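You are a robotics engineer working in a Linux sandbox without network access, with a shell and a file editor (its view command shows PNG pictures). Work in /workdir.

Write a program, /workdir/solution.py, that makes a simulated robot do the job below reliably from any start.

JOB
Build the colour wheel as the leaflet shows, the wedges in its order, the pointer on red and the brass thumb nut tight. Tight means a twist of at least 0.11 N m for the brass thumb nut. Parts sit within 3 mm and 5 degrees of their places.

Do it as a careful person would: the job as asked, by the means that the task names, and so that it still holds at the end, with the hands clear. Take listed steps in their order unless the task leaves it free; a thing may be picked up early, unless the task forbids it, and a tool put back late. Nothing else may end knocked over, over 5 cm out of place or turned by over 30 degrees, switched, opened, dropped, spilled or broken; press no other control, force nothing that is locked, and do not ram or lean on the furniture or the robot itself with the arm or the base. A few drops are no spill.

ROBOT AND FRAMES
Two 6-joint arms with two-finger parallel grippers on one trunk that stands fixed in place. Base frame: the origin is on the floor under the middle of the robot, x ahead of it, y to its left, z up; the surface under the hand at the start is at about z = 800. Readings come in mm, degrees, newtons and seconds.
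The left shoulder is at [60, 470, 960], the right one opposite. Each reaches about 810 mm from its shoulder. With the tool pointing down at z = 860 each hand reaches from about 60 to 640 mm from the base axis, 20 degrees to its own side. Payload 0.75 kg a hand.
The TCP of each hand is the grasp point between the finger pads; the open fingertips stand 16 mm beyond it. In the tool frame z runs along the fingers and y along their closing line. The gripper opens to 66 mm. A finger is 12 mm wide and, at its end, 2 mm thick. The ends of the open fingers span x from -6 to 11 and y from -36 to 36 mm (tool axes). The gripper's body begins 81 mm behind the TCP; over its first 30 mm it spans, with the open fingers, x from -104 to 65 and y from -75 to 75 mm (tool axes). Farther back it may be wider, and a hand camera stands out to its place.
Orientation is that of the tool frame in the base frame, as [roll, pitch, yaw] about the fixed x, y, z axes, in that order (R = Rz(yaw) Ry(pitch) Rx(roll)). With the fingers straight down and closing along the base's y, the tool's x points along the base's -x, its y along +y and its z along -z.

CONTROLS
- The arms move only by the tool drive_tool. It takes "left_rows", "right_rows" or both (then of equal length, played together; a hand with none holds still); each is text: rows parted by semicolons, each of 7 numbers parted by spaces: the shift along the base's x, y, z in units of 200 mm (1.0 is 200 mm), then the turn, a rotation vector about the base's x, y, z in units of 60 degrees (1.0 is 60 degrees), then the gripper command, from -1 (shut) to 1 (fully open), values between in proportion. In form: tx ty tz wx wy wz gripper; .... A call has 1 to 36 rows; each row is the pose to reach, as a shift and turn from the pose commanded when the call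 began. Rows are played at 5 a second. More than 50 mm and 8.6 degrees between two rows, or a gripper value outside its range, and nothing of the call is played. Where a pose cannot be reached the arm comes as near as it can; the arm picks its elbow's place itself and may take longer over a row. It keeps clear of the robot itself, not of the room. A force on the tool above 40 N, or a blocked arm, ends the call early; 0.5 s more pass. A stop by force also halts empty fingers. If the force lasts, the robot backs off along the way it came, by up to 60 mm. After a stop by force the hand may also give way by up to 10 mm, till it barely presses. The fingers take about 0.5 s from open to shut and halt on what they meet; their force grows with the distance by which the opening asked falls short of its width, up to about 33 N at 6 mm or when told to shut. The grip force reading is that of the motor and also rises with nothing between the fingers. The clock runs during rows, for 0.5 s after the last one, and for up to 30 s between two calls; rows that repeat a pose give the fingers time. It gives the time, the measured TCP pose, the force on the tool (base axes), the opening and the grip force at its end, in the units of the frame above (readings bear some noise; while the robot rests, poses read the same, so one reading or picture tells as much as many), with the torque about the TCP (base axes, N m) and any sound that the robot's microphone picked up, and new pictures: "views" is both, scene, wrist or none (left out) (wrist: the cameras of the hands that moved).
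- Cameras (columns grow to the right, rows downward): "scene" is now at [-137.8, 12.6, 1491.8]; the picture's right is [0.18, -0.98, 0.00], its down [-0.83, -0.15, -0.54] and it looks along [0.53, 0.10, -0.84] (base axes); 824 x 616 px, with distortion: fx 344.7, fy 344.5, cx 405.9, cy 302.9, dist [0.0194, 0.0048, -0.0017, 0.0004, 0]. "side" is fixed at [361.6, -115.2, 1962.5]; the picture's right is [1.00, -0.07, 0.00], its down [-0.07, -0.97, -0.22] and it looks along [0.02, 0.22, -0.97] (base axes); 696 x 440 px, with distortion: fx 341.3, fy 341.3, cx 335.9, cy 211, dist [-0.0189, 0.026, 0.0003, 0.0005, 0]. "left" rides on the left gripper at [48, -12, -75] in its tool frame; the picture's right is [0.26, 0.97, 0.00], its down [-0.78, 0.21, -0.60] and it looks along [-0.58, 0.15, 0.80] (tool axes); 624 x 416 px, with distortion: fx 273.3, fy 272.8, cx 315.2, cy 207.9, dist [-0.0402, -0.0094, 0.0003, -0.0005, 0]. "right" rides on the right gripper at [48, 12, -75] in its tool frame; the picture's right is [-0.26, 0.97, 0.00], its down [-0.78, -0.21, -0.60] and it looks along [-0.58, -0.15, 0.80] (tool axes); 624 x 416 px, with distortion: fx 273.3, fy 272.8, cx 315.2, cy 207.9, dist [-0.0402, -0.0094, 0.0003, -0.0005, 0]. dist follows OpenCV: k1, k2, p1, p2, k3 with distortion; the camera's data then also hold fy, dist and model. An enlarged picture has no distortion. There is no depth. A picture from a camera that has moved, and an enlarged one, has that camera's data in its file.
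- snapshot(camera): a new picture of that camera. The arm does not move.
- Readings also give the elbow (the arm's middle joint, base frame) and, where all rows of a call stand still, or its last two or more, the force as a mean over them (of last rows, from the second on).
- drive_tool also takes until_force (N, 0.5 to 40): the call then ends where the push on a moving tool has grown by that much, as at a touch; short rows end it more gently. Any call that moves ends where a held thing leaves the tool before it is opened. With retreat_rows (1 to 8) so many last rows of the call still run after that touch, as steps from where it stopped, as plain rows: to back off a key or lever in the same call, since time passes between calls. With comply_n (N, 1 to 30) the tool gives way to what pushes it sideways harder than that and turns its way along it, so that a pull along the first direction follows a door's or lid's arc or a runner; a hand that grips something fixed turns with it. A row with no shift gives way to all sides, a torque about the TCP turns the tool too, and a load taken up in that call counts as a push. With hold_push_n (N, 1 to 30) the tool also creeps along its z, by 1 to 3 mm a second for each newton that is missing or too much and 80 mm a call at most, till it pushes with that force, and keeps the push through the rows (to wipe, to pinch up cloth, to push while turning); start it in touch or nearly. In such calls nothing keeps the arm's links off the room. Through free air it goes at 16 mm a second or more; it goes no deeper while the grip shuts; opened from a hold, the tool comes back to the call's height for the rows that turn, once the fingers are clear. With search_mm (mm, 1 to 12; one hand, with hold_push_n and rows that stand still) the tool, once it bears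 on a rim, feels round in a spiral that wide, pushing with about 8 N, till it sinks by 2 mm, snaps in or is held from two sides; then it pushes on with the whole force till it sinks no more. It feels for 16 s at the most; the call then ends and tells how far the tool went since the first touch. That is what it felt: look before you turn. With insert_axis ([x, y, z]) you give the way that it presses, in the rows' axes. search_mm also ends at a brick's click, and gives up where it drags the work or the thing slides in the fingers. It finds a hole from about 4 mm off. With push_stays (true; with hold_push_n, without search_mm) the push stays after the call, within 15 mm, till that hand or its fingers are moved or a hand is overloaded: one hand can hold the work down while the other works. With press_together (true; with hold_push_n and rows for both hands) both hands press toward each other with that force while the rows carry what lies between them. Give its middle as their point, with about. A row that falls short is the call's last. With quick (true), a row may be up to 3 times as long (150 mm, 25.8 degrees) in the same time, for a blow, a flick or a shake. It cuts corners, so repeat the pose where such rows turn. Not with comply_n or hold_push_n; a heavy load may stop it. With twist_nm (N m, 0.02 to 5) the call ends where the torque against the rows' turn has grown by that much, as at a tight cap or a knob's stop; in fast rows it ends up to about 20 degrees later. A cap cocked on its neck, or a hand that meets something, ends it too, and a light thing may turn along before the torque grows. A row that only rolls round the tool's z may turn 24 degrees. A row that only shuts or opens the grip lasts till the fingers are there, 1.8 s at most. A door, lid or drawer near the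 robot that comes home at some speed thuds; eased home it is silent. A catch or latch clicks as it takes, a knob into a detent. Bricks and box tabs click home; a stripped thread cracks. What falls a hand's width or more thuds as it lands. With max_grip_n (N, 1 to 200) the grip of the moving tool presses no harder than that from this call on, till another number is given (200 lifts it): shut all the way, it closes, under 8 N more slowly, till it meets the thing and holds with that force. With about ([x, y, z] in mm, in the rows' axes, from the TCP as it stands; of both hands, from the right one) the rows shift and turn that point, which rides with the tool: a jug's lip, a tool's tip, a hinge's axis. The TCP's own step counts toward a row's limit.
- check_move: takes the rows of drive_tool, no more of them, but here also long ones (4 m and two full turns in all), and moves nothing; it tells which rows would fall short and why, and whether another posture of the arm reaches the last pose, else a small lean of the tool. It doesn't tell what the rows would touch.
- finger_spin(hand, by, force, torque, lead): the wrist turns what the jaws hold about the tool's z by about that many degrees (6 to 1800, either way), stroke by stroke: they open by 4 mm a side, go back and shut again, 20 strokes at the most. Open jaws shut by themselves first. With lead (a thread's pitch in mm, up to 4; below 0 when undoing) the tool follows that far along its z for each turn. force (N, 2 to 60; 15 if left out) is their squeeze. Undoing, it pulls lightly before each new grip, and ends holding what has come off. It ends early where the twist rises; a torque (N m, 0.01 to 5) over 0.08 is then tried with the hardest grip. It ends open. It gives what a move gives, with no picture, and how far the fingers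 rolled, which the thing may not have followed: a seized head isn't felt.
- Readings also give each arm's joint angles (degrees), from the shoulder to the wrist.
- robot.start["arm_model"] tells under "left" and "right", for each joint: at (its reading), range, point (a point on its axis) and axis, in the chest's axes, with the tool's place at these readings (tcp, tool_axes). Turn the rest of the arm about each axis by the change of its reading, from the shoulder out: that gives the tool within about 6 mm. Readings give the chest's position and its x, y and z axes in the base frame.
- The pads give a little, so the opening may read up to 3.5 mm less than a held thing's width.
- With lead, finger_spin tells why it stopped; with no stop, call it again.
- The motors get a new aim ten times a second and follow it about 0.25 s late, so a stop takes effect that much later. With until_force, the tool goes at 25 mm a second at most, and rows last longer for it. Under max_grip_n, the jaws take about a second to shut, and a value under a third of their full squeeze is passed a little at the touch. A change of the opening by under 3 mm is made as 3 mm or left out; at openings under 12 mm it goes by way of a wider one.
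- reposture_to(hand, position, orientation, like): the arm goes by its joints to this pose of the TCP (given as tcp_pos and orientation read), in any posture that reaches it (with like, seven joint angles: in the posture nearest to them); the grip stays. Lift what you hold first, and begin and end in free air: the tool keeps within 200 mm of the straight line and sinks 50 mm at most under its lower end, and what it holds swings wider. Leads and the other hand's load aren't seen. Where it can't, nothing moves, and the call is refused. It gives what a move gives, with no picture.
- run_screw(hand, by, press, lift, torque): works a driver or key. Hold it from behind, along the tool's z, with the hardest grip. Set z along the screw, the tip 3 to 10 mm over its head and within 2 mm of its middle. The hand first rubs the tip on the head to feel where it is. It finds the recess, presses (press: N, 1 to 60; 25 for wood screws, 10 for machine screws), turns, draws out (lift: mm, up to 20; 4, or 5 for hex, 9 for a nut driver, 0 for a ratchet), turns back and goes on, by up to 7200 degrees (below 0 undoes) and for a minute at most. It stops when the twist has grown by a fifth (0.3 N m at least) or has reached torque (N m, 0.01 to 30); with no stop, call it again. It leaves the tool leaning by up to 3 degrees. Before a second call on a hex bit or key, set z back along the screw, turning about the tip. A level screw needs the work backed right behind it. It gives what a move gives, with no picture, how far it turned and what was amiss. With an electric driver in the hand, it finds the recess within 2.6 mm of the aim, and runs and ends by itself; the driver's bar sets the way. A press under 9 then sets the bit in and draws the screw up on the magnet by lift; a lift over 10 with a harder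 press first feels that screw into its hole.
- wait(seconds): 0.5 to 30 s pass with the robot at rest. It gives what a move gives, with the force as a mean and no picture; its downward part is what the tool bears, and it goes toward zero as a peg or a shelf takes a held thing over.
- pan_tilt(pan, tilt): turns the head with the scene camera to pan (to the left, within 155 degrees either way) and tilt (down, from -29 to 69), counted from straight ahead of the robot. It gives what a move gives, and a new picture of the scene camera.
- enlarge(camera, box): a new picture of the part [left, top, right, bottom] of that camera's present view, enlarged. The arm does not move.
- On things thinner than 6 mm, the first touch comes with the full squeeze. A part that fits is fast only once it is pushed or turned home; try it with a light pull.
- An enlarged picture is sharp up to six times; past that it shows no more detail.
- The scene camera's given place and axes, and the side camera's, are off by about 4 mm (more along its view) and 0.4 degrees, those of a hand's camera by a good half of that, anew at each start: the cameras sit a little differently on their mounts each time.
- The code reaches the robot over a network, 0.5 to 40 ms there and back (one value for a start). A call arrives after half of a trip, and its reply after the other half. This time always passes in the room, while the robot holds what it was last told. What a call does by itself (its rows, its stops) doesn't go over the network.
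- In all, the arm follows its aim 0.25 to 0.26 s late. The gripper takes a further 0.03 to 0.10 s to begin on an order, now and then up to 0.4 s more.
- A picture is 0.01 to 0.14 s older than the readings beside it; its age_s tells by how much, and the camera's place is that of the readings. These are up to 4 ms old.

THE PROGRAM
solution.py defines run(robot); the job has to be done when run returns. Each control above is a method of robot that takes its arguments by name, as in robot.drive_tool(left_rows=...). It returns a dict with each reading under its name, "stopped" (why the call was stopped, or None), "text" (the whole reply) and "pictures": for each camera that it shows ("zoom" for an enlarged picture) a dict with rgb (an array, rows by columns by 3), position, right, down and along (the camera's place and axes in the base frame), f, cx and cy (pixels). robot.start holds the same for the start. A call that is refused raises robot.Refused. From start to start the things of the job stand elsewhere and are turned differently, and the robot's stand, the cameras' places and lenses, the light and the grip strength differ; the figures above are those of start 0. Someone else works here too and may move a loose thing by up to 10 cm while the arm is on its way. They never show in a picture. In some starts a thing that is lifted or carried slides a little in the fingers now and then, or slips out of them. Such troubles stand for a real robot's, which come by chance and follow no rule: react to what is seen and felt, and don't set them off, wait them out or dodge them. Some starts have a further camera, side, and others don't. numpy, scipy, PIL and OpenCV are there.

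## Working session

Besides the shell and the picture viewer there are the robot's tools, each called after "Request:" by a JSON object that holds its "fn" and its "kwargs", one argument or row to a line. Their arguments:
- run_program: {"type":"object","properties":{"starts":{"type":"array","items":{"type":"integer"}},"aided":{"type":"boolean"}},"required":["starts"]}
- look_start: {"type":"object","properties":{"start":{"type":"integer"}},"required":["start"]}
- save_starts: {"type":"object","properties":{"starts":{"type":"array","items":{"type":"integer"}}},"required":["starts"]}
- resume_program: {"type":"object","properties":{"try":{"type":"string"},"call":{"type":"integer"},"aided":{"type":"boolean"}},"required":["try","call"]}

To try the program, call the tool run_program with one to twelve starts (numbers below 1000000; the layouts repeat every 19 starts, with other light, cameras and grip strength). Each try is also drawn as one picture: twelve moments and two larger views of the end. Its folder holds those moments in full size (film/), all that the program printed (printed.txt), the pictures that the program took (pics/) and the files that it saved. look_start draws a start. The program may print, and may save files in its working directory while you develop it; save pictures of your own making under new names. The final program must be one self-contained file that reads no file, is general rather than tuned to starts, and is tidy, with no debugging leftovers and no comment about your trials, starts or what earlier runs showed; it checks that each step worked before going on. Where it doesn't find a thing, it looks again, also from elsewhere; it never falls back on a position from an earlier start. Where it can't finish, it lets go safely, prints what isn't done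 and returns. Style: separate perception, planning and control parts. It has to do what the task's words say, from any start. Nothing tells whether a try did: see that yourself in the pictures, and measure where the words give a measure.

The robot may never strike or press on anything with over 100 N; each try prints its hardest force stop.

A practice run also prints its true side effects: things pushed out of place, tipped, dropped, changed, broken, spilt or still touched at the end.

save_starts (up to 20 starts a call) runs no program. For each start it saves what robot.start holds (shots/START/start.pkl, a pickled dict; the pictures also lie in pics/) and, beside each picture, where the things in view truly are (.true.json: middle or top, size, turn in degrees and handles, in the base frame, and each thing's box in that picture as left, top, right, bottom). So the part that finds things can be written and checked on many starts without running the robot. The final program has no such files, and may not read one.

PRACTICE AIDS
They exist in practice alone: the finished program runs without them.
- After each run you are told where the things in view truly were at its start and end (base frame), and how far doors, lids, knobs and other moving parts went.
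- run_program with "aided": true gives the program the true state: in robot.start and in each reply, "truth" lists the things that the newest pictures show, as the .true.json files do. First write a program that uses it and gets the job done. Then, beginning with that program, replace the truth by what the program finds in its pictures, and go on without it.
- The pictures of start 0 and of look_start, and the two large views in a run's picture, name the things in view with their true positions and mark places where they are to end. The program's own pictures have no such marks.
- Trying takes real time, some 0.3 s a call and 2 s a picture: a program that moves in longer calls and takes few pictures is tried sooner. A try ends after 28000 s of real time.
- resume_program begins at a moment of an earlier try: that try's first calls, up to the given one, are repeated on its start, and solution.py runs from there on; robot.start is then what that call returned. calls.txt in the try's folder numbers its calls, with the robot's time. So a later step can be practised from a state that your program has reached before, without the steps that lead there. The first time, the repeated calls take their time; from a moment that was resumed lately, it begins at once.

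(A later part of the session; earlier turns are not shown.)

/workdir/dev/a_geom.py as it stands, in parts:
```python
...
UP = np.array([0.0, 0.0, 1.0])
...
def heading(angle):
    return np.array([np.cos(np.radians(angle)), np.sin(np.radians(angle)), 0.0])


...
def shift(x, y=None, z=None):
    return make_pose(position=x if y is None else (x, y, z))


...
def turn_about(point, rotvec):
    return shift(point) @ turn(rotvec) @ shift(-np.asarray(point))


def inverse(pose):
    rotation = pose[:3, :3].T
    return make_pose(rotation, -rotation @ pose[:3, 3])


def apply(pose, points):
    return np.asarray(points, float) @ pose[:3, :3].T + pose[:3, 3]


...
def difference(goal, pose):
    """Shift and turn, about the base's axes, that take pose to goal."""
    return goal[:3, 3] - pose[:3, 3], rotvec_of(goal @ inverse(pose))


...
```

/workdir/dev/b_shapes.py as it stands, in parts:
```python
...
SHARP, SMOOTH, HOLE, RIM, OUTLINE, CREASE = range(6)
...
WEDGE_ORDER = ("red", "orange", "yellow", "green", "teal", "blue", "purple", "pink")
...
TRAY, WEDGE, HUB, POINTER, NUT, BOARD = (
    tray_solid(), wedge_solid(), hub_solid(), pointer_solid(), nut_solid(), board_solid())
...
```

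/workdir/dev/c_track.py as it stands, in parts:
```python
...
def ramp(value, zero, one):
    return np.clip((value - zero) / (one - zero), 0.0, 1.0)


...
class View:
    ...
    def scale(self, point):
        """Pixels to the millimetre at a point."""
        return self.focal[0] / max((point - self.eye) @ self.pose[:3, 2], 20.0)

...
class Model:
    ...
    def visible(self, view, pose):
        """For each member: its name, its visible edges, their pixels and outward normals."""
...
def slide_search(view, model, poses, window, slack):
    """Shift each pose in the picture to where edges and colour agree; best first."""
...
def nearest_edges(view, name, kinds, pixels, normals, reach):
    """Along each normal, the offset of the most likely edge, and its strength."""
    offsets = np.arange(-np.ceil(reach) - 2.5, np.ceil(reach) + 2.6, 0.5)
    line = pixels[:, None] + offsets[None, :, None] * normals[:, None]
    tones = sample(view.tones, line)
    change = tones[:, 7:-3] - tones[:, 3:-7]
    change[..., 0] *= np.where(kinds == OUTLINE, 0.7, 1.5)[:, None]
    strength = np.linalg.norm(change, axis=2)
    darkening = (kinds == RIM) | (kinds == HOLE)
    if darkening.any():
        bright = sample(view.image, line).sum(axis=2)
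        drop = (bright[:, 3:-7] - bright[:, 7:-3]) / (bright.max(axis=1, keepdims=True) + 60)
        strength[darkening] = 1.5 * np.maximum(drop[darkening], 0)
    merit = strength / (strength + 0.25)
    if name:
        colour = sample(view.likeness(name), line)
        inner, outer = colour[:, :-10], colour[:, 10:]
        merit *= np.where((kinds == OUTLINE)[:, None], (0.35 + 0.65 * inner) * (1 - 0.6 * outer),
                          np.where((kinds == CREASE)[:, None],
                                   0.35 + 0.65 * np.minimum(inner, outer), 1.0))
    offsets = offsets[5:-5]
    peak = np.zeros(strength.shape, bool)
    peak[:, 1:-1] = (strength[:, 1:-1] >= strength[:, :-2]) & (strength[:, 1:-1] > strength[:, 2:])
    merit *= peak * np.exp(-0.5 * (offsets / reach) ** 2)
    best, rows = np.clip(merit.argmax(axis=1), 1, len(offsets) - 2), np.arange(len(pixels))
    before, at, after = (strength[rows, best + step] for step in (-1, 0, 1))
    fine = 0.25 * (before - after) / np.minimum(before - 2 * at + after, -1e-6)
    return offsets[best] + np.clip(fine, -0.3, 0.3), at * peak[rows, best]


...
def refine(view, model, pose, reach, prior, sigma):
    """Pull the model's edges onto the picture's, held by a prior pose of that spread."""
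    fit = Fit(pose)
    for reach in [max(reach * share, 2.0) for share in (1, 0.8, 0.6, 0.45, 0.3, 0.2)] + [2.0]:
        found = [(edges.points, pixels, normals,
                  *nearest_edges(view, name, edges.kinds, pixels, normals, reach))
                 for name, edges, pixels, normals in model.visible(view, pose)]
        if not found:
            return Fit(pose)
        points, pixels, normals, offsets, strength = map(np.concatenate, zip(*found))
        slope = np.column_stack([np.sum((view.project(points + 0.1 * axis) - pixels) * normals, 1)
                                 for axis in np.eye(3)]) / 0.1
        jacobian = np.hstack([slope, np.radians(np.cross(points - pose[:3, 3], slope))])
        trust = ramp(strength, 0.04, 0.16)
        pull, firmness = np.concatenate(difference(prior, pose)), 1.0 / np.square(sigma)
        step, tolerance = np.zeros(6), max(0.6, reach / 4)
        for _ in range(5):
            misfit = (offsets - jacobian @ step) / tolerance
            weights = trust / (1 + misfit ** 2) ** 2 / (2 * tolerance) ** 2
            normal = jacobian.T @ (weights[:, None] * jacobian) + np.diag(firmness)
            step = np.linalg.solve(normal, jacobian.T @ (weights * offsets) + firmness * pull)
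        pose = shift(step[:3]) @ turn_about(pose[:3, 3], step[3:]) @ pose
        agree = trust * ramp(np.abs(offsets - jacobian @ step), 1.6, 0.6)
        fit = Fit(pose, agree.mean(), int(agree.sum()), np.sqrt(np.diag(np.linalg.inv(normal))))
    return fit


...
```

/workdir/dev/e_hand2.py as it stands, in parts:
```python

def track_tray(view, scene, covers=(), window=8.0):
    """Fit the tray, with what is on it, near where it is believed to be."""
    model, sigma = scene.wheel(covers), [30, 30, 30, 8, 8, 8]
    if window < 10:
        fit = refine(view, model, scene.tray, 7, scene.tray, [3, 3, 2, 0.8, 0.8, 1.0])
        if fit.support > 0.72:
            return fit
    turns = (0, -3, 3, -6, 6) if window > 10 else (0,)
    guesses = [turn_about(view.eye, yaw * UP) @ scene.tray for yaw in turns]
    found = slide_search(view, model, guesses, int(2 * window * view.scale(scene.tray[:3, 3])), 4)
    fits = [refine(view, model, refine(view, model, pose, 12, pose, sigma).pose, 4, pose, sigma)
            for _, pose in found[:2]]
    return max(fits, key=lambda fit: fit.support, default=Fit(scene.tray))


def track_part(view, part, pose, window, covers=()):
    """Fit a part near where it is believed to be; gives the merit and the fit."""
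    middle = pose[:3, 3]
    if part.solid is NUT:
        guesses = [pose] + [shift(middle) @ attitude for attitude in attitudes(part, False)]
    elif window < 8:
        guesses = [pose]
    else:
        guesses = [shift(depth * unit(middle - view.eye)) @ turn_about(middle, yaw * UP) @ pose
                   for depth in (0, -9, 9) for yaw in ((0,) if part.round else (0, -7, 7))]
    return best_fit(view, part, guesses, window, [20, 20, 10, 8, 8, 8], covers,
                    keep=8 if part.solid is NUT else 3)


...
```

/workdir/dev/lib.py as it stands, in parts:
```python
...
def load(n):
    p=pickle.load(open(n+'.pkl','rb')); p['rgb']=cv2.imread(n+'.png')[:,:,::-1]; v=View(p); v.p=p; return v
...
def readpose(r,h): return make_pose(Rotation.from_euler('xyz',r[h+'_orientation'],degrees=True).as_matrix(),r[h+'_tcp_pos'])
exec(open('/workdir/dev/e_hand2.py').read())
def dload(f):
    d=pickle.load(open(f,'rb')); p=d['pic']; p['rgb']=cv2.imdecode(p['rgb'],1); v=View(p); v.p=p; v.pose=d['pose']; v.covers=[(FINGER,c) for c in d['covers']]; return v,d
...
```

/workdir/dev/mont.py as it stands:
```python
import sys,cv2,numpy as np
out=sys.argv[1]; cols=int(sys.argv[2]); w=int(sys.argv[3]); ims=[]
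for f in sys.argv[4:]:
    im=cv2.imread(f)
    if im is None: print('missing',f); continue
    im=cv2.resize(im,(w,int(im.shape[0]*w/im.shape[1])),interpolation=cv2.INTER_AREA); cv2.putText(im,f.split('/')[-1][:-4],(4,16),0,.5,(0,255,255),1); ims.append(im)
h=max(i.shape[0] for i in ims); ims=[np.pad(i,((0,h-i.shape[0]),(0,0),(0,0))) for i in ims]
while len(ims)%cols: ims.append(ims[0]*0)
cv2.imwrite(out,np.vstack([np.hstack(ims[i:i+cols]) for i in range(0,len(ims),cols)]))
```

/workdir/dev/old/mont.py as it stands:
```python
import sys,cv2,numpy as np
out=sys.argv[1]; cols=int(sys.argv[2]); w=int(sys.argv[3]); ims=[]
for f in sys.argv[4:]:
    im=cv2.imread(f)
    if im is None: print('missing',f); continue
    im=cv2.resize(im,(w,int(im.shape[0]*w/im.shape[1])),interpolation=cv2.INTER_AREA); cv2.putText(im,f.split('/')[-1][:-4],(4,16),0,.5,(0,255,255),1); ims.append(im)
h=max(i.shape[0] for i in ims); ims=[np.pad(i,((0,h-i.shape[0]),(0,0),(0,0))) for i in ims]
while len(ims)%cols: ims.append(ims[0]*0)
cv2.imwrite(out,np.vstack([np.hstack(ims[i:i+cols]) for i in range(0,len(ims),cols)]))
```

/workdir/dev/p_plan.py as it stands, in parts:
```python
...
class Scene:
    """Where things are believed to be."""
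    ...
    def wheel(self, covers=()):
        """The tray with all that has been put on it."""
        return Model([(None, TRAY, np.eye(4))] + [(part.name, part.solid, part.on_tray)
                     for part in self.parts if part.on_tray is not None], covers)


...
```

Request:
{"fn": "resume_program", "kwargs": {
  "try": "015_start7",
  "call": 18
}}

```text
start 7: the program crashed; ended at 186 s after 60 calls; force stops 1, the hardest at 46 N; side effects: none; picture: runs/016_start7/film.png
truly, at the start (base frame, mm): colour wheel base middle [316.0, -80.0, 843.0], turned -90.0 degrees; red wedge middle [247.0, -321.0, 820.0], turned -16.0 degrees; orange wedge middle [266.0, 86.0, 820.0], turned -65.0 degrees; yellow wedge middle [445.0, 178.0, 821.0], turned -104.0 degrees; green wedge middle [271.0, -230.0, 820.0], turned 170.0 degrees; teal wedge middle [436.0, 76.0, 821.0], turned 166.0 degrees; blue wedge middle [277.0, -497.0, 817.0], turned -128.0 degrees; purple wedge middle [248.0, 172.0, 820.0], turned 2.0 degrees; pink wedge middle [366.0, -228.0, 820.0], turned 170.0 degrees; grey hub middle [411.0, 329.0, 821.0], turned 121.0 degrees; white pointer middle [357.0, -382.0, 814.0], turned -111.0 degrees; brass thumb nut middle [294.0, 335.0, 808.0], turned 112.0 degrees; colour wheel work board middle [316.0, -80.0, 804.0], turned -90.0 degrees
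truly, at the end (base frame, mm): colour wheel base middle [316.0, -80.0, 843.0], turned -90.0 degrees; red wedge middle [247.0, -321.0, 820.0], turned -16.0 degrees; orange wedge middle [266.0, 86.0, 820.0], turned -65.0 degrees; yellow wedge middle [445.0, 178.0, 821.0], turned -104.0 degrees; green wedge middle [271.0, -230.0, 820.0], turned 170.0 degrees; teal wedge middle [436.0, 76.0, 821.0], turned 166.0 degrees; blue wedge middle [277.0, -497.0, 817.0], turned -128.0 degrees; purple wedge middle [248.0, 172.0, 820.0], turned 2.0 degrees; pink wedge middle [366.0, -228.0, 820.0], turned 170.0 degrees; grey hub middle [411.0, 329.0, 821.0], turned 121.0 degrees; white pointer middle [357.0, -382.0, 814.0], turned -111.0 degrees; brass thumb nut middle [294.0, 335.0, 808.0], turned 112.0 degrees; wide brush middle [786.0, -401.0, 820.0], turned 16.0 degrees; bristle brush middle [804.0, -400.0, 836.0], turned -31.0 degrees; colour wheel work board middle [316.0, -80.0, 804.0], turned -90.0 degrees; sanding sponge middle [833.0, -498.0, 825.0]
-170 106:811.0(F20) 122:802.1(F9) 129:803.6(F7) 136:807.2(F17) 141:807.1(F16) 149:807.0(F16) 161:807.1(F15) 180:807.2(F14) 221:821.8(F31)
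Traceback (most recent call last):
  File "solution.py", line 2182, in run
    arm.line(shift(24*UP)@T,12); arm.line(T,2.5,free=False)
                                 ~~~~~~~~^^^^^^^^^^^^^^^^^^
  File "solution.py", line 1447, in line
    self.follow([goal], speed, free)
    ~~~~~~~~~~~^^^^^^^^^^^^^^^^^^^^^
  File "solution.py", line 1444, in follow
    self.steer(self.kin.solve(self.kin.as_read(np.array(poses))), free)
    ~~~~~~~~~~^^^^^^^^^^^^^^^^^^^^^^^^^^^^^^^^^^^^^^^^^^^^^^^^^^^^^^^^^
  File "solution.py", line 1427, in steer
    self.play([self.kin.forward(angles) for angles in aims + [aim]])
    ~~~~~~~~~^^^^^^^^^^^^^^^^^^^^^^^^^^^^^^^^^^^^^^^^^^^^^^^^^^^^^^^
  File "solution.py", line 1413, in play
    raise Trouble(f"the {self.name} arm stopped early: {self.reply['stopped'] or short[0]}")
<run_path>.Trouble: the right arm stopped early: stopped in row 12 (right hand): the force on the tool passed its limit at 46 N (the readings are from after the stop); the commanded pose is now the measured one
```

```bash
cd /workdir/runs; grep -n -B9 -A12 "base is not where" 015_start2/log.txt | cut -c1-170; echo ======; grep -n -B5 -A14 "no longer" 015_start4/log.txt | cut -c1-170; echo =====; grep -h -E "twist" 015_start*/log.txt | cut -c1-120
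```

```text
269-109 part hub 0.95/0.95 [435.1 293.  825.5] tilt 1.1 [-1.1  0.9 -0. ] [ 0.1 -1.8 -0. ]
270-   at [-0.4  0.5 -0.6] [ 0.  -0.2 -0.1] F [-5.3, 4.9, 1.1]
271-   shut 49.0 50.0 32.4
272-110 held 0.99/0.99 38 [ 1.4  0.5 13.2] [-0.3  0.5 -0.9] [-0.7 -2.  -0.3] gap 49.0
273-CHECKPOINT 300 place t 542.7 cpu 27
274-== plan hub left 1.0  seat
275-111 held 0.99/0.99 37 [ 1.4  0.2 13. ] [-0.  -0.3 -0.2] [-0.1  0.5 -0. ] gap 49.0
276-112 tray l 0.51 172 [-5.   3.1 -2.4] [ 0.5 -3.8  0.7] t 553.3
277-113 tray l 0.51 173 [-5.   3.1 -2.4] [ 0.5 -3.8  0.7] t 553.3
278:TROUBLE the base is not where it was
279-CHECKPOINT 303 recover t 553.3 cpu 28
280-114 held 0.68/0.68 37 [ 4.5  0.  10.8] [ 3.1 -0.1 -2.2] [-0.2 15.2 -0.3] gap 49.0
281-115 wheel 0.70 477 [414.9 -83.3 819.5] yaw -0.4
282-board [403.8 -78.3 804.4] -1.9633027221288277 0.4289582269639825
283-survey pointer 0.94 [ 505.  -474.   819.7] 9
284-survey nut 0.86 [352.5 122.1 822.2] 4
285-CHECKPOINT 311 place t 562.6 cpu 32
286-== plan hub left 2.2  spot [331.2  17.1 823. ] tilt 0
287-CHECKPOINT 317 inspect t 582.8 cpu 32
288-116 wheel 0.64 438 [412.5 -82.7 822.4] yaw -0.3
289-117 SEAT red 0.86/0.87 off 0.8 [ 1.1  0.1 -0.9] [0.1 1.3 0.2]
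290-118 SEAT orange 0.87/0.92 off 0.9 [ 0.3  0.5 -0.7] [0.5 1.3 0.5]
======
146-49 SEAT green 0.98/0.98 off 0.8 [-0.3  0.  -0.5] [ 1.1  0.1 -0.4]
147-CHECKPOINT 175 <lambda> t 318.4 cpu 23
148-== plan teal left 4.8 take lean 10 gap 65 spot [560.4 307.4 820. ] tilt 0
149-50 part teal 1.00/1.00 [542.6 129.1 819.3] tilt 2.1 [-6.7 -2.6  2.2] [ 1.5 -0.5 -0.1]
150-51 part teal 0.00/0.00 [542.6 129.1 819.3] tilt 2.1 [0. 0. 0.] [0. 0. 0.]
151:TROUBLE the teal is no longer where it was
152-CHECKPOINT 180 recover t 332.7 cpu 24
153-52 wheel 0.76 462 [521.2 -32.5 823.2] yaw 0.1
154-board [512.3 -31.  804.5] -1.6109580696410717 0.4370554004836299
155-survey teal 0.93 [574.9 192.9 819. ] 1
156-survey blue 0.94 [ 424.7 -360.8  820.1] 1
157-survey purple 0.94 [474.7 227.8 820.9] 1
158-survey pink 1.00 [ 569.1 -180.4  821.1] 1
159-survey hub 0.98 [629.1 355.7 823.9] 1
160-survey pointer 0.96 [ 630.9 -323.9  817.8] 25
161-survey nut 0.59 [642.8 262.6 817.9] 4
162-CHECKPOINT 188 <lambda> t 341.3 cpu 31
163-== plan teal left 4.6 take lean 9 gap 65 spot [500.4 327.4 820. ] tilt 0
164-53 part teal 1.00/1.00 [572.5 195.5 819. ] tilt 2.7 [-2.4  2.6 -0. ] [ 0.9  1.  -0.1]
165-  neighbour purple 0.95 [-0.8  3.3 -3.6] [-2.4  2.6 -0. ]
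=====
   twist 0.255 0.275 lag 0.91 Fz 6.2 gap 26.7 [413.8  79.5 884.4]
   twist 0.182 0.191 lag 0.76 Fz 3.5 gap 26.9 [314.7 -31.3 886. ]
   twist 0.173 0.193 lag 0.80 Fz 11.9 gap 26.9 [314.8 -31.5 885.7]
   twist 0.185 0.215 lag 0.84 Fz 9.7 gap 26.9 [314.6 -31.5 885.6]
   twist 0.220 0.178 lag 1.04 Fz 9.3 gap 26.9 [314.6 -31.7 885.5]
   twist 0.110 0.104 lag 0.65 Fz 6.0 gap 26.9 [314.2 -31.6 885.4]
   twist 0.174 0.134 lag 0.63 Fz 3.6 gap 26.9 [314.1 -31.5 885.3]
   twist 0.042 -0.020 lag 0.07 Fz 11.5 gap 26.6 [314.2 -32.  884.9]
   twist -0.010 0.040 lag 0.03 Fz 8.2 gap 26.4 [313.9 -32.3 884.7]
   twist 0.105 0.075 lag 0.51 Fz 6.6 gap 26.2 [313.8 -32.2 884.6]
   twist 0.271 0.240 lag 1.03 Fz 8.9 gap 26.4 [314.9 -31.5 885.6]
   twist -0.005 -0.006 lag 0.13 Fz 13.5 gap 26.2 [415.8 -80.2 886.1]
   twist 0.236 0.196 lag 1.07 Fz 8.6 gap 26.2 [415.8 -80.1 886. ]
   twist 0.358 0.316 lag 1.69 Fz 9.0 gap 26.2 [415.9 -79.9 885.9]
   twist 0.164 0.192 lag 0.72 Fz 7.3 gap 26.9 [374.8  10.3 886.9]
   twist 0.064 0.044 lag 0.38 Fz 11.7 gap 26.6 [374.9   9.9 886.5]
   twist 0.007 0.007 lag 0.06 Fz 2.7 gap 26.6 [374.9   9.8 885.9]
   twist 0.134 0.143 lag 0.77 Fz 9.1 gap 26.2 [374.8   9.7 885.8]
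   twist 0.135 0.145 lag 0.79 Fz 7.5 gap 26.2 [374.8   9.5 885.7]
   twist 0.264 0.204 lag 1.14 Fz 10.2 gap 26.2 [374.6   9.4 885.6]
   twist 0.342 0.322 lag 1.45 Fz 11.3 gap 26.5 [324.9 -79.5 886.3]
```

```bash
cd /workdir/runs; for s in 17 7; do echo == $s; awk '/plan nut/{p=1} p' 015_start$s/log.txt | grep -v "SEAT [^n]" | cut -c1-135 | tail -n +8 | head -72; done
```

```text
== 17
== plan nut left 0.0  seat
106 held 0.60/0.60 32 [1.9 0.4 8.6] [ 0.1 -0.1 -0.3] [ 1.3  2.1 -0.1] gap 26.9
107 tray l 0.70 235 [ 1.8  0.4 -0.6] [-1.3  0.1 -0. ] t 488.9
   at [-0.2  0.1 -1.4] [0.1 0.3 0. ] F [7.5, -12.4, -1.3]
108 held 0.58/0.58 30 [2.1 0.4 7.8] [ 0.2 -0.  -0.8] [-2.3 -6.8  0.2] gap 26.9
109 tray l 0.71 229 [-0.1 -0.5 -0. ] [-0.1 -0.2  0.1] t 492.6
   at [-0.  -0.2 -0.9] [ 0.1  1.  -0.2] F [-3.4, 7.3, 0.5]
   at [-0.9 -1.7  4.8] [-0.3  0.1 -0.4] F [11.8, -22.2, 3.9]
CHECKPOINT 278 tighten t 513.7 cpu 22
110 tray l 0.63 288 [-0.1 -0.2  0.4] [ 0.5 -1.   0.6] t 517.0
111 SEAT nut 0.74/0.74 off 1.9 [-0.9  1.9  4.4] [-0.2 -0.  -0.9]
   at [-0.5 -0.2 -0.2] [-0.3  0.9  0.2] F [-4.7, 7.9, 0.0]
   nut start q6 -155 lean 0.9 Tw -0.00 Fz 6.0 gap 26.6 [313.9 -29.  889.1]
   nut end q6 155 lean 1.1 Tw -0.04 Fz 2.2 gap 26.6 [313.1 -29.5 888. ]
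112 tray l 0.57 259 [ 0.3 -0.  -0.1] [-0.1  1.2  0.4] t 535.1
113 SEAT nut 0.79/0.79 off 2.8 [-2.5  1.4  3.5] [-0.2  0.  -0.9]
   at [-0.3  0.5  0.8] [-0.1  0.4 -0. ] F [-11.6, 19.9, -2.6]
   nut start q6 -155 lean 0.6 Tw -0.03 Fz 6.0 gap 27.0 [312.3 -28.9 886.2]
   nut end q6 155 lean 1.1 Tw -0.04 Fz 1.0 gap 25.8 [309.7 -28.5 883. ]
114 tray l 0.57 239 [-1.8  1.7  0.5] [ 0.1 -0.2 -3.2] t 552.8
115 SEAT nut 0.68/0.68 off 1.7 [-1.7 -0.1  6. ] [ 0.1 -0.1 -0.9]
   at [ 0.6 -0.1  1. ] [-0.1 -0.1 -0. ] F [13.4, -23.6, -0.2]
   nut start q6 -155 lean 0.5 Tw 0.05 Fz 4.9 gap 26.9 [312.8 -29.7 890.6]
   nut end q6 155 lean 0.1 Tw -0.06 Fz 4.0 gap 26.6 [312.3 -29.7 889.4]
116 tray l 0.60 264 [-0.3  0.2 -0.2] [ 0.2 -0.6 -0.1] t 569.7
117 SEAT nut 0.70/0.70 off 0.9 [-0.8  0.7  3.7] [-0.2 -0.1 -0.9]
   at [-0.9  1.1  1.9] [-0.   0.   0.1] F [-3.7, 7.0, -6.0]
   nut start q6 -155 lean 0.2 Tw -0.01 Fz -0.4 gap 27.2 [313.5 -28.  891.5]
   nut end q6 154 lean 0.4 Tw -0.01 Fz 8.8 gap 26.6 [311.6 -28.7 888.6]
118 tray l 0.60 262 [-1.3  1.  -0.1] [-0.  -0.3 -1. ] t 590.8
119 SEAT nut 0.69/0.69 off 1.9 [-0.9  2.   0.3] [-0.3 -0.  -0.9]
   at [ 0.4  0.2 -0.1] [-0.  0.  0.] F [9.5, -17.9, -0.8]
   nut start q6 -155 lean 0.1 Tw 0.05 Fz -1.0 gap 27.2 [313.9 -28.7 885.8]
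   nut end q6 154 lean 0.0 Tw -0.03 Fz 6.4 gap 26.4 [313.4 -29.6 882.3]
120 tray l 0.56 236 [ 0.7  0.  -0.1] [-0.3  0.8  0.2] t 609.1
121 SEAT nut 0.66/0.66 off 1.9 [-1.9  0.5  0.7] [-0.2 -0.1 -0.9]
   at [-0.4 -0.1  0.9] [-0.   0.4 -0.2] F [-8.4, 15.0, 0.1]
   nut start q6 -155 lean 0.5 Tw 0.04 Fz 7.3 gap 27.0 [312.5 -29.8 886.8]
   nut end q6 155 lean 0.7 Tw -0.02 Fz 3.0 gap 26.6 [310.  -29.6 884.2]
122 tray l 0.57 244 [-2.4  0.5  0.2] [ 0.1 -1.  -1. ] t 626.1
123 SEAT nut 0.69/0.69 off 0.0 [-0.   0.   0.7] [ 0.  -0.2 -0.9]
   at [0.5 0.8 0.1] [-0.   0.   0.3] F [12.1, -21.8, 0.6]
   nut start q6 -155 lean 0.2 Tw 0.06 Fz 1.1 gap 27.0 [314.4 -27.8 886.1]
   STOP 350 drive_tool stopped in row 11 (left hand): the torque grew by the amount asked; the commanded pose is now the measured one
   nut end q6 31 lean 0.2 Tw 0.20 Fz -0.2 gap 26.7 [312.5 -30.6 884.8]
124 tray l 0.64 294 [-0.7  2.9 -0.4] [ 0.   0.4 -0.2] t 646.6
125 SEAT nut 0.77/0.77 off 0.2 [-0.2  0.   0.6] [-0.1 -0.2 -0.9]
   at [-0.1  0.8  0.1] [0.  0.2 0.2] F [8.3, -17.4, -0.7]
   twist 0.182 0.191 lag 0.76 Fz 3.5 gap 26.9 [314.7 -31.3 886. ]
   twist 0.173 0.193 lag 0.80 Fz 11.9 gap 26.9 [314.8 -31.5 885.7]
   twist 0.185 0.215 lag 0.84 Fz 9.7 gap 26.9 [314.6 -31.5 885.6]
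   twist 0.220 0.178 lag 1.04 Fz 9.3 gap 26.9 [314.6 -31.7 885.5]
   twist 0.110 0.104 lag 0.65 Fz 6.0 gap 26.9 [314.2 -31.6 885.4]
   twist 0.174 0.134 lag 0.63 Fz 3.6 gap 26.9 [314.1 -31.5 885.3]
   twist 0.042 -0.020 lag 0.07 Fz 11.5 gap 26.6 [314.2 -32.  884.9]
   twist -0.010 0.040 lag 0.03 Fz 8.2 gap 26.4 [313.9 -32.3 884.7]
   twist 0.105 0.075 lag 0.51 Fz 6.6 gap 26.2 [313.8 -32.2 884.6]
126 tray l 0.60 265 [-0.9  0.7  0.2] [ 0.2 -0.3 -0. ] t 682.1
127 SEAT nut 0.69/0.69 off 0.1 [-0.1  0.1  0.9] [ 0.1 -0.1 -0.9]
   at [ 0.5 -0.7 -0.4] [-0.  -0.6  0.1] F [8.6, -16.5, -1.3]
   nut start q6 -155 lean 0.4 Tw 0.01 Fz 0.6 gap 27.4 [314.  -28.5 885.8]
   STOP 400 drive_tool stopped in row 3 (left hand): the torque grew by the amount asked; the commanded pose is now the measured one
   nut end q6 -132 lean 0.5 Tw 0.01 Fz 0.0 gap 27.4 [314.8 -27.5 886.4]
128 tray l 0.63 287 [ 1.  -0.1 -0.3] [-0.1  0.2  0.3] t 702.6
129 SEAT nut 0.74/0.74 off 0.4 [-0.4 -0.1  0.8] [-0.2 -0.1 -0.9]
   at [-0.3  0.4 -0.4] [-0.1  0.1 -0.1] F [3.0, -5.1, 4.3]
   twist 0.271 0.240 lag 1.03 Fz 8.9 gap 26.4 [314.9 -31.5 885.6]
CHECKPOINT 419 inspect t 718.2 cpu 28
130 wheel 0.64 523 [309.1 -22.7 827.7] yaw -3.2
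140 SEAT nut 0.84/0.84 off 1.3 [-1.5 -0.3  1.8] [-0.1 -0.3  3.2]
END undone [] cpu 30
== 7
CHECKPOINT 308 recover t 586.5 cpu 28
118 wheel 0.59 480 [323.8 -81.6 823.9] yaw -0.2
board [323.6 -79.8 805.7] -0.4980704076626393 0.42719039228809313
survey nut 0.77 [302.1 335.3 809.4] 3
CHECKPOINT 317 <lambda> t 596.1 cpu 30
== plan nut left 1.6 take lean 12 gap 46 seat
119 part nut 0.71/0.71 [298.2 337.4 812.5] tilt 3.3 [-3.9  2.   3.1] [-1.  -0.3  0. ]
120 part nut 0.66/0.66 [297.8 336.8 812.7] tilt 0.9 [-0.4 -0.6  0.2] [ 1.7 -2.  -0. ]
   at [ 2.4 -2.2  5.3] [-0.3 -0.9 -0.3] F [-5.3, -1.9, 23.6]
   shut 26.3 28.0 28.4
121 held 0.39/0.46 27 [-0.9  0.3 14.8] [-3.3  0.3  4.9] [-0.9  2.4  0.2] gap 26.3
CHECKPOINT 328 place t 615.3 cpu 31
== plan nut left 1.4  seat
122 held 0.47/0.52 28 [-1.9  0.3 16.6] [-1.   0.   1.8] [ 1.3 -7.2 -0.3] gap 26.3
123 tray l 0.79 311 [ 0.6  2.  -0.8] [ 0.2 -0.6  0.1] t 620.4
   at [-0.3  0.8 -1.8] [ 0.4  0.2 -0.1] F [8.3, -19.7, -1.2]
124 held 0.41/0.54 29 [-1.9  0.4 16.6] [-0.1  0.   0. ] [ 0.5  0.1 -0.1] gap 26.3
125 tray l 0.78 306 [ 0.1 -1.1  1. ] [-0.4 -0.4 -0.1] t 624.7
   at [ 0.6 -3.2 10.1] [-0.9 -0.9 -0.1] F [-3.2, 6.7, -5.6]
   at [-0.1 -0.2 10. ] [-0.9 -0.4  0.1] F [-5.1, 10.7, -6.0]
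   at [-2.1  0.8  2.2] [0.  0.2 0.2] F [-10.7, 21.7, 2.2]
CHECKPOINT 347 tighten t 644.7 cpu 31
126 tray r 0.65 295 [-0.1 -1.  -0.5] [ 0.4 -0.2  0.3] t 661.1
127 SEAT nut 0.84/0.84 off 0.3 [-0.3 -0.1  7.4] [-0.1 -0.1  0.2]
   at [ 0.6 -0.4  0.3] [-0.   0.3 -0.1] F [5.7, 8.7, -1.9]
   nut start q6 -155 lean 0.3 Tw 0.04 Fz 2.1 gap 26.6 [323.5 -82.5 893. ]
   nut end q6 155 lean 0.6 Tw -0.08 Fz 1.0 gap 26.6 [323.5 -83.4 892.3]
128 tray r 0.64 287 [-1.2 -0.5  1. ] [-0.3  0.3  1.4] t 682.8
129 SEAT nut 0.77/0.77 off 0.5 [-0.5 -0.2  6.3] [-0.  -0.3  0.2]
   at [-0.7 -0.3 -0.1] [0.1 0.1 0.1] F [2.5, 4.9, -3.1]
   nut start q6 -155 lean 0.2 Tw -0.00 Fz 4.2 gap 27.2 [323.6 -82.2 891.6]
   nut end q6 154 lean 0.4 Tw -0.04 Fz -0.1 gap 27.2 [323.9 -83.  890.7]
130 tray r 0.63 285 [-0.3 -0.1 -0.2] [ 0.1  0.  -0.3] t 701.5
131 SEAT nut 0.80/0.80 off 0.4 [-0.5 -0.2  5.4] [ 0.1 -0.3  0.2]
   at [ 0.4 -0.4 -0.2] [-0.  -0.2  0.1] F [1.9, 1.7, 4.4]
   nut start q6 -155 lean 0.2 Tw 0.00 Fz 3.9 gap 27.3 [323.1 -82.4 890. ]
   nut end q6 154 lean 0.4 Tw -0.04 Fz 0.9 gap 27.3 [324.2 -83.4 888.5]
132 tray r 0.62 277 [-0.5 -0.2  0. ] [-0.1  0.   0. ] t 718.2
133 SEAT nut 0.80/0.80 off 0.3 [-0.3 -0.1  4.7] [ 0.  -0.3  0.2]
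   at [0.7 0.6 0.6] [ 0.2 -0.1 -0.2] F [-5.7, -8.0, -0.4]
   nut start q6 -155 lean 0.1 Tw -0.00 Fz 8.5 gap 26.5 [324.7 -81.7 889.5]
   nut end q6 154 lean 0.3 Tw -0.06 Fz -0.5 gap 26.5 [324.6 -81.9 888.6]
134 tray r 0.62 272 [ 0.2  0.  -0.2] [ 0.1  0.1 -0.1] t 732.9
135 SEAT nut 0.83/0.83 off 0.3 [-0.4 -0.1  3.8] [ 0.  -0.3  0.2]
   at [-0.  -0.1 -1.1] [-0.3  0.4 -0.2] F [-6.9, -8.9, 0.0]
   nut start q6 -155 lean 0.5 Tw 0.01 Fz 7.7 gap 27.0 [323.6 -82.2 887.9]
   nut end q6 154 lean 0.7 Tw -0.03 Fz 0.0 gap 26.6 [324.2 -83.3 886.9]
136 tray r 0.63 277 [-0.2  0.   0.1] [-0.   0.   0.6] t 749.8
137 SEAT nut 0.80/0.80 off 0.3 [-0.4 -0.1  2.8] [-0.1 -0.2  0.2]
   at [-0.4  0.3  0.5] [ 0.2 -0.   0. ] F [3.7, 5.9, -4.1]
   nut start q6 -155 lean 0.0 Tw -0.01 Fz 0.2 gap 27.2 [322.7 -82.9 888.8]
   nut end q6 155 lean 0.6 Tw -0.05 Fz 0.0 gap 26.5 [323.5 -82.5 887.6]
138 tray r 0.65 286 [-0.7 -0.5 -0.7] [ 0.1  0.2 -0.3] t 767.5
139 SEAT nut 0.76/0.76 off 0.2 [-0.1 -0.2  2.2] [-0.1 -0.1  0.2]
   at [-0.6  0.1  0.7] [-0.2  0.1  0.1] F [0.2, 0.1, 4.3]
   nut start q6 -155 lean 0.2 Tw -0.01 Fz 0.2 gap 27.2 [323.3 -82.6 887.5]
   STOP 421 drive_tool stopped in row 14 (right hand): the torque grew by the amount asked; the commanded pose is now the measured one
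   nut end q6 74 lean 0.2 Tw 0.16 Fz -0.8 gap 26.3 [319.3 -80.4 887.2]
140 tray r 0.63 301 [ 2.3 -0.1  0.3] [-0.4 -0.4 -0.7] t 786.7
141 SEAT nut 0.80/0.80 off 0.6 [-0.6 -0.3  1.4] [ 0.4 -0.   0.2]
   at [ 0.6 -0.1 -0.4] [ 0.2 -0.3  0.2] F [2.7, 3.0, 4.3]
   twist 0.342 0.322 lag 1.45 Fz 11.3 gap 26.5 [324.9 -79.5 886.3]
CHECKPOINT 440 inspect t 801.9 cpu 37
142 wheel 0.64 547 [323.8 -83.4 821.4] yaw 0.5
152 SEAT nut 0.73/0.73 off 0.5 [ 0.5 -0.5 -0.4] [-0.  -0.1 -0.5]
END undone [] cpu 38
```

```bash
cd /workdir/runs; python3 ../dev/mont.py /workdir/v/m.png 2 930 015_start2/d112_tray.jpg 015_start17/d112_tray.jpg 015_start17/d114_tray.jpg 015_start7/d118_wheel.jpg
```

```text
(no output)
```

View /workdir/v/m.png

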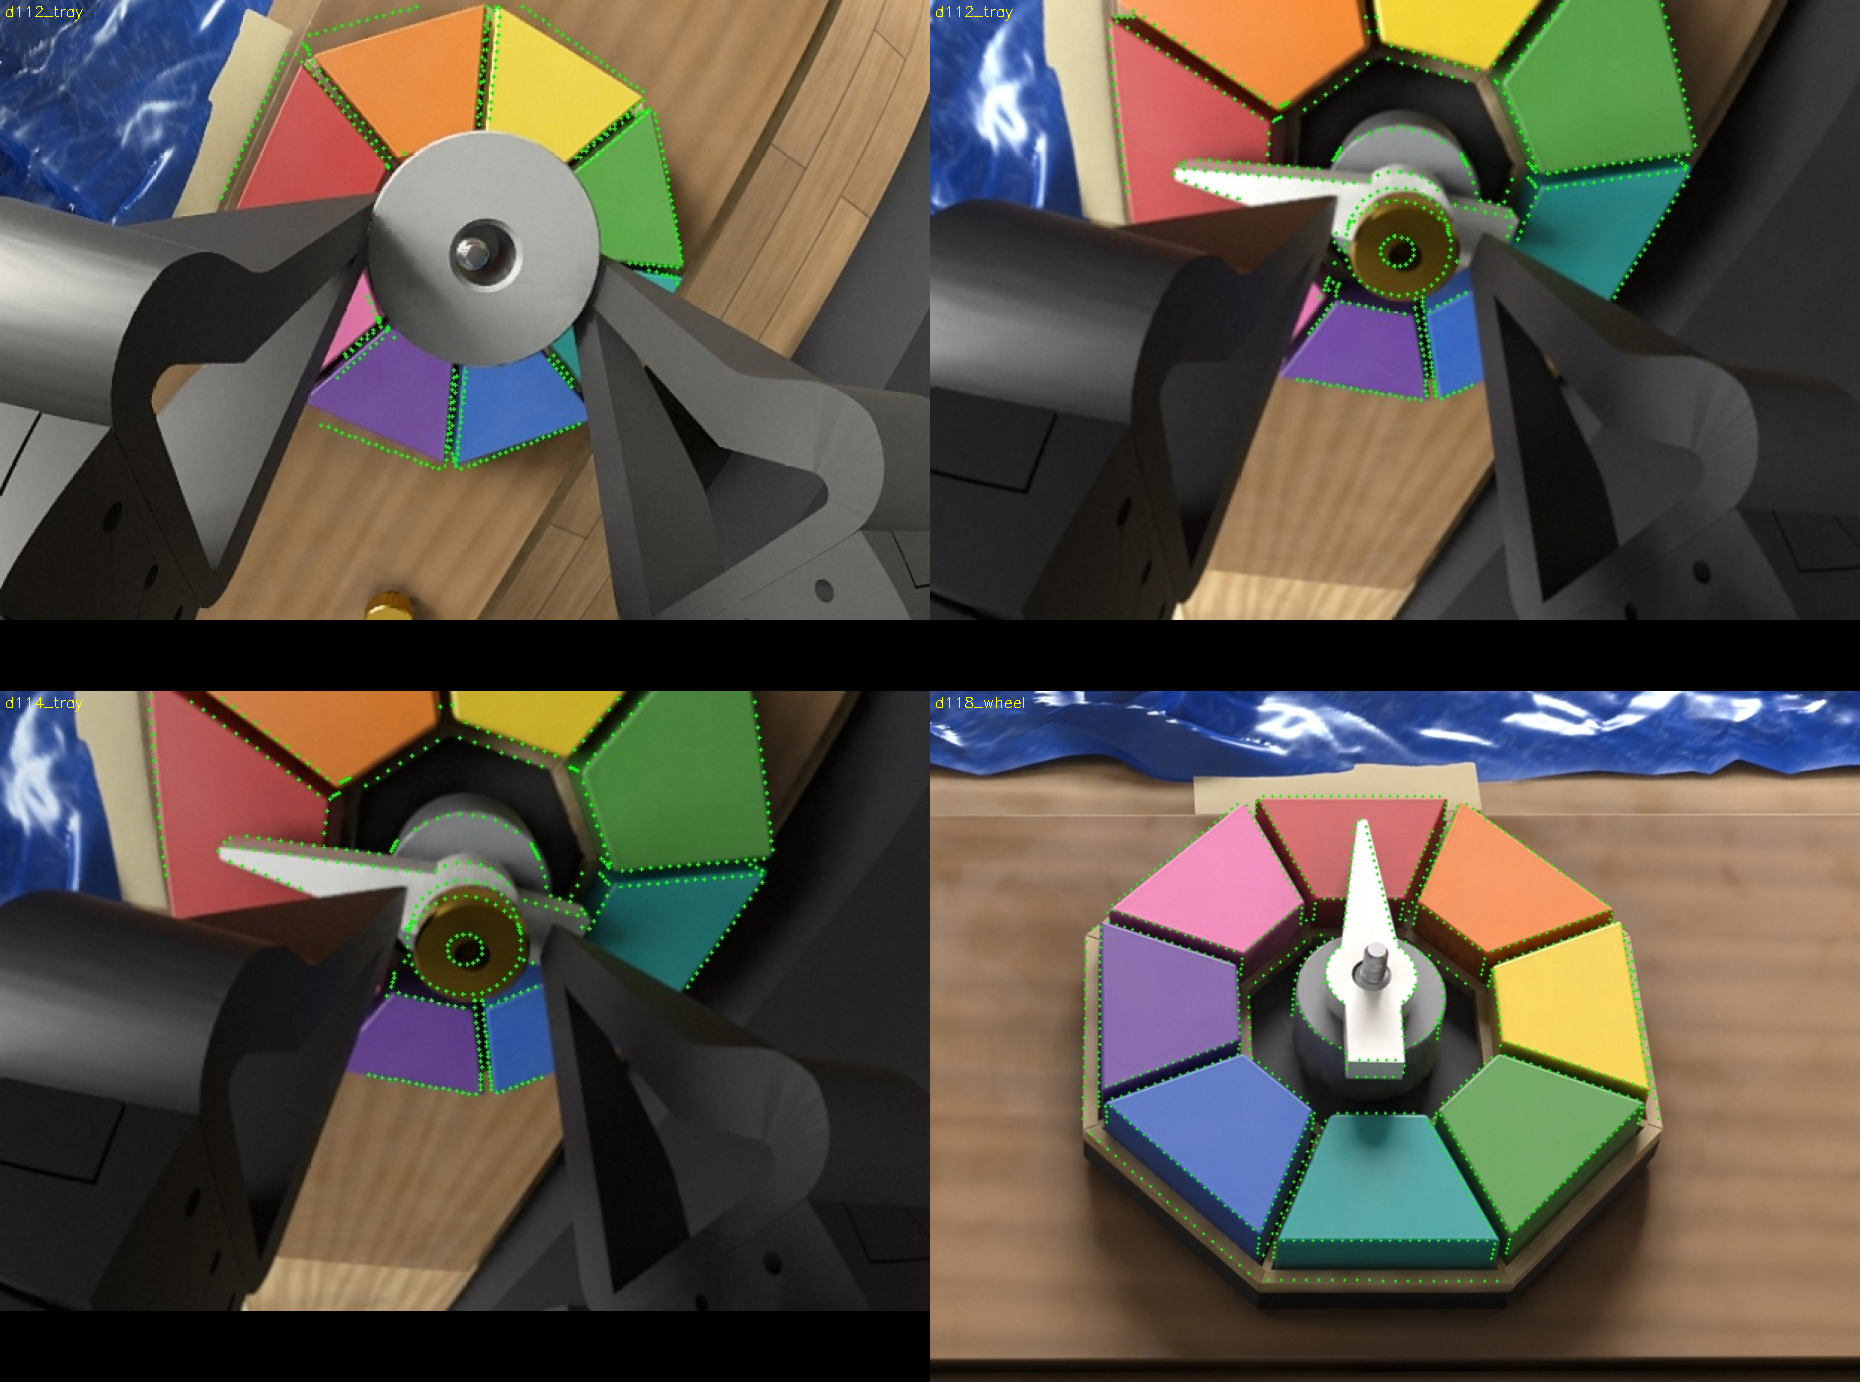

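```bash
cd /workdir/dev; cat > t18.py <<'E'
from lib import *
def case(f):
    v,d=dload(f); sc=Scene(); sc.tray=d['tray']; P={p.name:p for p in sc.parts}
    for p in sc.parts: p.on_tray=d['on'][p.name]
    cov=[(P[d['load']].solid,d['tool']@d['held'])] if d['load'] else []
    return v,d,sc,cov
def target(d,sc):
    P={p.name:p for p in sc.parts}
    return P[d['load']].seat[:3,3] if d['load'] and P[d['load']].solid is WEDGE else np.array([0,0,50.])
FILES=sorted(glob.glob('/workdir/runs/015_*/d*_tray.pkl'))
if __name__=='__main__':
    k=int(sys.argv[1]); rng=np.random.default_rng(k); ref={}
    for f in FILES[k::2]:
        v,d,sc,cov=case(f); model=sc.wheel(cov); n=sum(p.on_tray is not None for p in sc.parts)
        sig=[30,30,30,8,8,8]; best=refine(v,model,d['fit'],3,d['fit'],sig); first=best.support
        for i in range(14 if first<0.78 else 2):
            c=apply(best.pose,[0,0,22]); g=shift(rng.normal(0,1,3)*[1,1,2.5])@turn_about(c,rng.normal(0,1,3)*[1.8,1.8,.7])@best.pose
            fit=refine(v,model,g,rng.choice([6,10,16]),g,sig); fit=refine(v,model,fit.pose,4,fit.pose,sig)
            if fit.support*1.0>best.support+.003: best=fit
        t=target(d,sc); e=apply(d['fit'],t)-apply(best.pose,t); ref[f]=(best.pose,best.support)
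        if np.linalg.norm(e[:2])>0.9 or abs(e[2])>2: print(f[-28:-9],n,d['load'],'%.2f -> %.2f'%(first,best.support),e,difference(d['fit'],best.pose)[1],flush=True)
    pickle.dump(ref,open('ref%d.pkl'%k,'wb'))
E
export OMP_NUM_THREADS=1; (time python3 t18.py 0 > r0.txt) 2>&1 | grep real & python3 t18.py 1 > r1.txt; wait; sort r0.txt r1.txt; ls /workdir/runs/015_*/d*_tray.pkl | wc -l
```

```text
real	3m22.383s
ns/015_start17/d065 6 None 0.68 -> 0.69 [-0.02 -0.89 -2.51] [ 0.79 -0.91 -0.08]
uns/015_start0/d047 4 None 0.70 -> 0.74 [-1.   -0.44  1.12] [-0.01 -1.04 -0.21]
uns/015_start0/d120 7 pink 0.79 -> 0.84 [ 1.09 -0.09 -2.34] [ 0.87 -2.8   0.42]
uns/015_start2/d112 8 hub 0.51 -> 0.75 [-2.03  0.17  7.36] [ 0.61 -5.03  0.08]
uns/015_start2/d113 8 hub 0.51 -> 0.75 [-2.    0.15  7.32] [ 0.62 -4.97  0.07]
uns/015_start2/d151 9 pointer 0.63 -> 0.69 [ 0.96 -0.24 -0.22] [ 0.15  0.84 -0.49]
uns/015_start2/d153 9 pointer 0.61 -> 0.66 [ 0.87 -0.26 -0.17] [ 0.15  0.74 -0.51]
uns/015_start2/d154 9 None 0.54 -> 0.57 [ 0.89 -0.4  -0.24] [ 0.22  0.68 -0.49]
uns/015_start2/d163 10 nut 0.65 -> 0.66 [ 1.14 -0.47 -0.29] [0.38 0.74 0.63]
uns/015_start2/d165 10 nut 0.63 -> 0.68 [ 1.1  -0.36 -0.25] [0.3  0.75 0.69]
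uns/015_start4/d023 1 None 0.68 -> 0.68 [-0.5   1.78 -1.12] [ 0.07 -0.56 -0.15]
uns/015_start4/d111 8 hub 0.66 -> 0.67 [ 1.   -0.54 -0.1 ] [ 0.31  0.69 -0.13]
uns/015_start4/d130 9 pointer 0.63 -> 0.67 [-0.67 -0.97 -0.03] [ 0.65 -0.36 -0.28]
uns/015_start6/d068 6 None 0.69 -> 0.73 [-0.97  1.94  0.17] [-1.58 -0.85 -0.31]
uns/015_start6/d080 7 None 0.64 -> 0.64 [ 0.12 -1.05 -1.57] [-0.71 -0.15 -0.24]
uns/015_start7/d113 9 pointer 0.65 -> 0.69 [ 1.07 -0.05 -1.51] [0.77 0.95 0.53]
266
```

```bash
cd /workdir/dev; python3 - <<'E'
s=open('e_hand2.py').read()
a=s.index('def track_tray'); b=s.index('def track_part')
s=s[:a]+'''def track_tray(view, scene, covers=(), window=8.0):
    """Fit the tray, with what is on it, near where it is believed to be."""
    model, sigma = scene.wheel(covers), [30, 30, 30, 8, 8, 8]
    fits = [refine(view, model, scene.tray, 7, scene.tray, [3, 3, 2, 0.8, 0.8, 1.0])]
    if fits[0].support < 0.78 or window > 10:
        guesses = [shift(0, 0, z) @ turn_about(view.eye, yaw * UP) @ scene.tray
                   for yaw in ((0, -3, 3, -6, 6) if window > 10 else (0,)) for z in (0, -6, 6)]
        found = slide_search(view, model, guesses, int(2 * window * view.scale(scene.tray[:3, 3])), 4)
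        fits += [refine(view, model, refine(view, model, pose, 14, pose, sigma).pose, 4, pose, sigma)
                 for _, pose in found[:3]]
    return max(fits, key=lambda fit: fit.support)


'''+s[b:]
open('e_hand2.py','w').write(s)
E
cat > t19.py <<'E'
from t18 import *
ref={**pickle.load(open('ref0.pkl','rb')),**pickle.load(open('ref1.pkl','rb'))}
k=int(sys.argv[1]); rng=np.random.default_rng(k); out=[]
for f in FILES[k::4]:
    v,d,sc,cov=case(f); R=ref[f][0]; t=target(d,sc); c=apply(R,t)
    sc.tray=shift(rng.normal(0,3,3))@turn_about(c,rng.normal(0,1.8,3))@R
    t0=time.time(); fit=track_tray(v,sc,cov); e=apply(fit.pose,t)-c; n=sum(p.on_tray is not None for p in sc.parts)
    out.append((f[-28:-9],n,ref[f][1],fit.support,np.linalg.norm(e[:2]),abs(e[2]),time.time()-t0))
pickle.dump(out,open('o%d.pkl'%k,'wb'))
E
cat > t20.py <<'E'
import pickle,numpy as np
o=pickle.load(open('o0.pkl','rb'))+pickle.load(open('o1.pkl','rb')); A=np.array([x[1:] for x in o]); bad=(A[:,3]>1.5)|(A[:,4]>3)
print('n',len(o),'bad',bad.sum(),'time %.2f'%A[:,5].mean(),'xy err pct',np.percentile(A[~bad,3],[50,90]).round(2))
for name,m in (('<8',A[:,0]<8),('>=8',A[:,0]>=8)): print(name,'support of good',np.percentile(A[m&~bad,2],[0,5,25,50,90]).round(2))
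for x in o:
    if x[4]>1.5 or x[5]>3: print(x[0],x[1],np.round(x[2:6],2))
E
cat > b19.sh <<'E'
export OMP_NUM_THREADS=1; python3 t19.py 0 & python3 t19.py 1; wait; python3 t20.py
E
bash b19.sh
python3 - <<'E'
s=open('/workdir/dev/c_track.py').read()
s=s.replace('''        merit *= np.where((kinds == OUTLINE)[:, None], (0.35 + 0.65 * inner) * (1 - 0.6 * outer),
                          np.where((kinds == CREASE)[:, None],
                                   0.35 + 0.65 * np.minimum(inner, outer), 1.0))
''','''        suits = np.where((kinds == OUTLINE)[:, None], (0.25 + 0.75 * inner) * (1 - 0.6 * outer),
                         np.where((kinds == CREASE)[:, None],
                                  0.25 + 0.75 * np.minimum(inner, outer), 1.0))
        merit *= suits
''').replace('''    merit = strength / (strength + 0.25)
''','''    merit, suits = strength / (strength + 0.25), np.ones(strength.shape)
''').replace('''    return offsets[best] + np.clip(fine, -0.3, 0.3), at * peak[rows, best]
''','''    trust = ramp(at, 0.04, 0.16) * peak[rows, best] * ramp(suits[rows, best], 0.1, 0.45)
    return offsets[best] + np.clip(fine, -0.3, 0.3), trust
''').replace('''        points, pixels, normals, offsets, strength = map''','''        points, pixels, normals, offsets, trust = map''').replace('''        trust = ramp(strength, 0.04, 0.16)
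''','').replace("the offset of the most likely edge, and its strength","the offset of the most likely edge, and how far to trust it")
open('/workdir/dev/c_track.py','w').write(s)
E
bash b19.sh
```

```text
n 134 bad 2 time 0.61 xy err pct [0.01 0.5 ]
<8 support of good [0.58 0.66 0.74 0.81 0.93]
>=8 support of good [0.55 0.59 0.64 0.67 0.76]
uns/015_start4/d022 1 [0.85 0.61 4.89 3.84]
ns/015_start17/d035 3 [0.75 0.69 2.19 0.72]
n 134 bad 3 time 0.61 xy err pct [0.02 0.51]
<8 support of good [0.56 0.64 0.74 0.81 0.93]
>=8 support of good [0.54 0.57 0.62 0.65 0.76]
uns/015_start4/d022 1 [0.85 0.61 4.88 3.85]
ns/015_start17/d035 3 [0.75 0.68 2.17 0.55]
uns/015_start4/d023 1 [0.68 0.68 1.88 1.81]
```

```bash
cd /workdir/dev; cat > t21.py <<'E'
from t18 import *
import collections
ref={**pickle.load(open('ref0.pkl','rb')),**pickle.load(open('ref1.pkl','rb'))}; S=collections.defaultdict(list)
for f in FILES:
    v,d,sc,cov=case(f); R=ref[f][0]; n=sum(p.on_tray is not None for p in sc.parts)
    if n<8: continue
    for name,e,px,nr in sc.wheel(cov).visible(v,R):
        off,tr=nearest_edges(v,name,e.kinds,px,nr,3.0); P=apply(inverse(R),e.points)
        for p,k,o,t,tg in zip(P,e.kinds,off,tr,e.tangents@R[:3,:3]):
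            r=max(p[:2]@heading(a)[:2] for a in range(0,360,45))
            if name is None: key='rim '+('inner' if r<41 else 'outer' if r>95 else 'pocket')
            elif name in WEDGE_ORDER: key='wedge %s %s'%({OUTLINE:'outl',CREASE:'crease'}[k],'vert' if abs(tg[2])>.9 else 'top' if p[2]>11 else 'low')
            else: key='%s %d'%(name,k)
            S[key].append((o,t))
for k in sorted(S):
    A=np.array(S[k]); g=A[:,1]>.5; print('%-22s n %5d trust %.2f agree %.2f mean off %.2f sd %.2f'%(k,len(A),A[:,1].mean(),(A[:,1]*ramp(abs(A[:,0]),1.6,.6)).mean(),A[g,0].mean(),A[g,0].std()))
E
python3 t21.py
```

```text
hub 4                  n  1596 trust 0.92 agree 0.51 mean off 0.92 sd 0.91
hub 5                  n   335 trust 0.87 agree 0.51 mean off 0.67 sd 1.09
nut 2                  n   672 trust 0.94 agree 0.86 mean off 0.01 sd 0.59
nut 4                  n  1848 trust 0.89 agree 0.68 mean off -0.34 sd 0.85
nut 5                  n  1512 trust 0.61 agree 0.44 mean off 0.08 sd 0.90
pointer 4              n  1890 trust 0.84 agree 0.46 mean off 0.94 sd 0.93
pointer 5              n   799 trust 0.82 agree 0.68 mean off 0.05 sd 0.77
rim inner              n  1421 trust 0.79 agree 0.65 mean off 0.41 sd 0.69
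rim outer              n    56 trust 0.98 agree 0.85 mean off 0.31 sd 0.63
rim pocket             n  2216 trust 0.15 agree 0.06 mean off -1.10 sd 1.12
wedge crease top       n  6906 trust 0.94 agree 0.68 mean off 0.29 sd 0.98
wedge crease vert      n  1207 trust 0.61 agree 0.34 mean off -0.04 sd 1.28
wedge outl top         n 13499 trust 0.97 agree 0.79 mean off 0.25 sd 0.80
wedge outl vert        n  2623 trust 0.97 agree 0.66 mean off 0.26 sd 1.06
```

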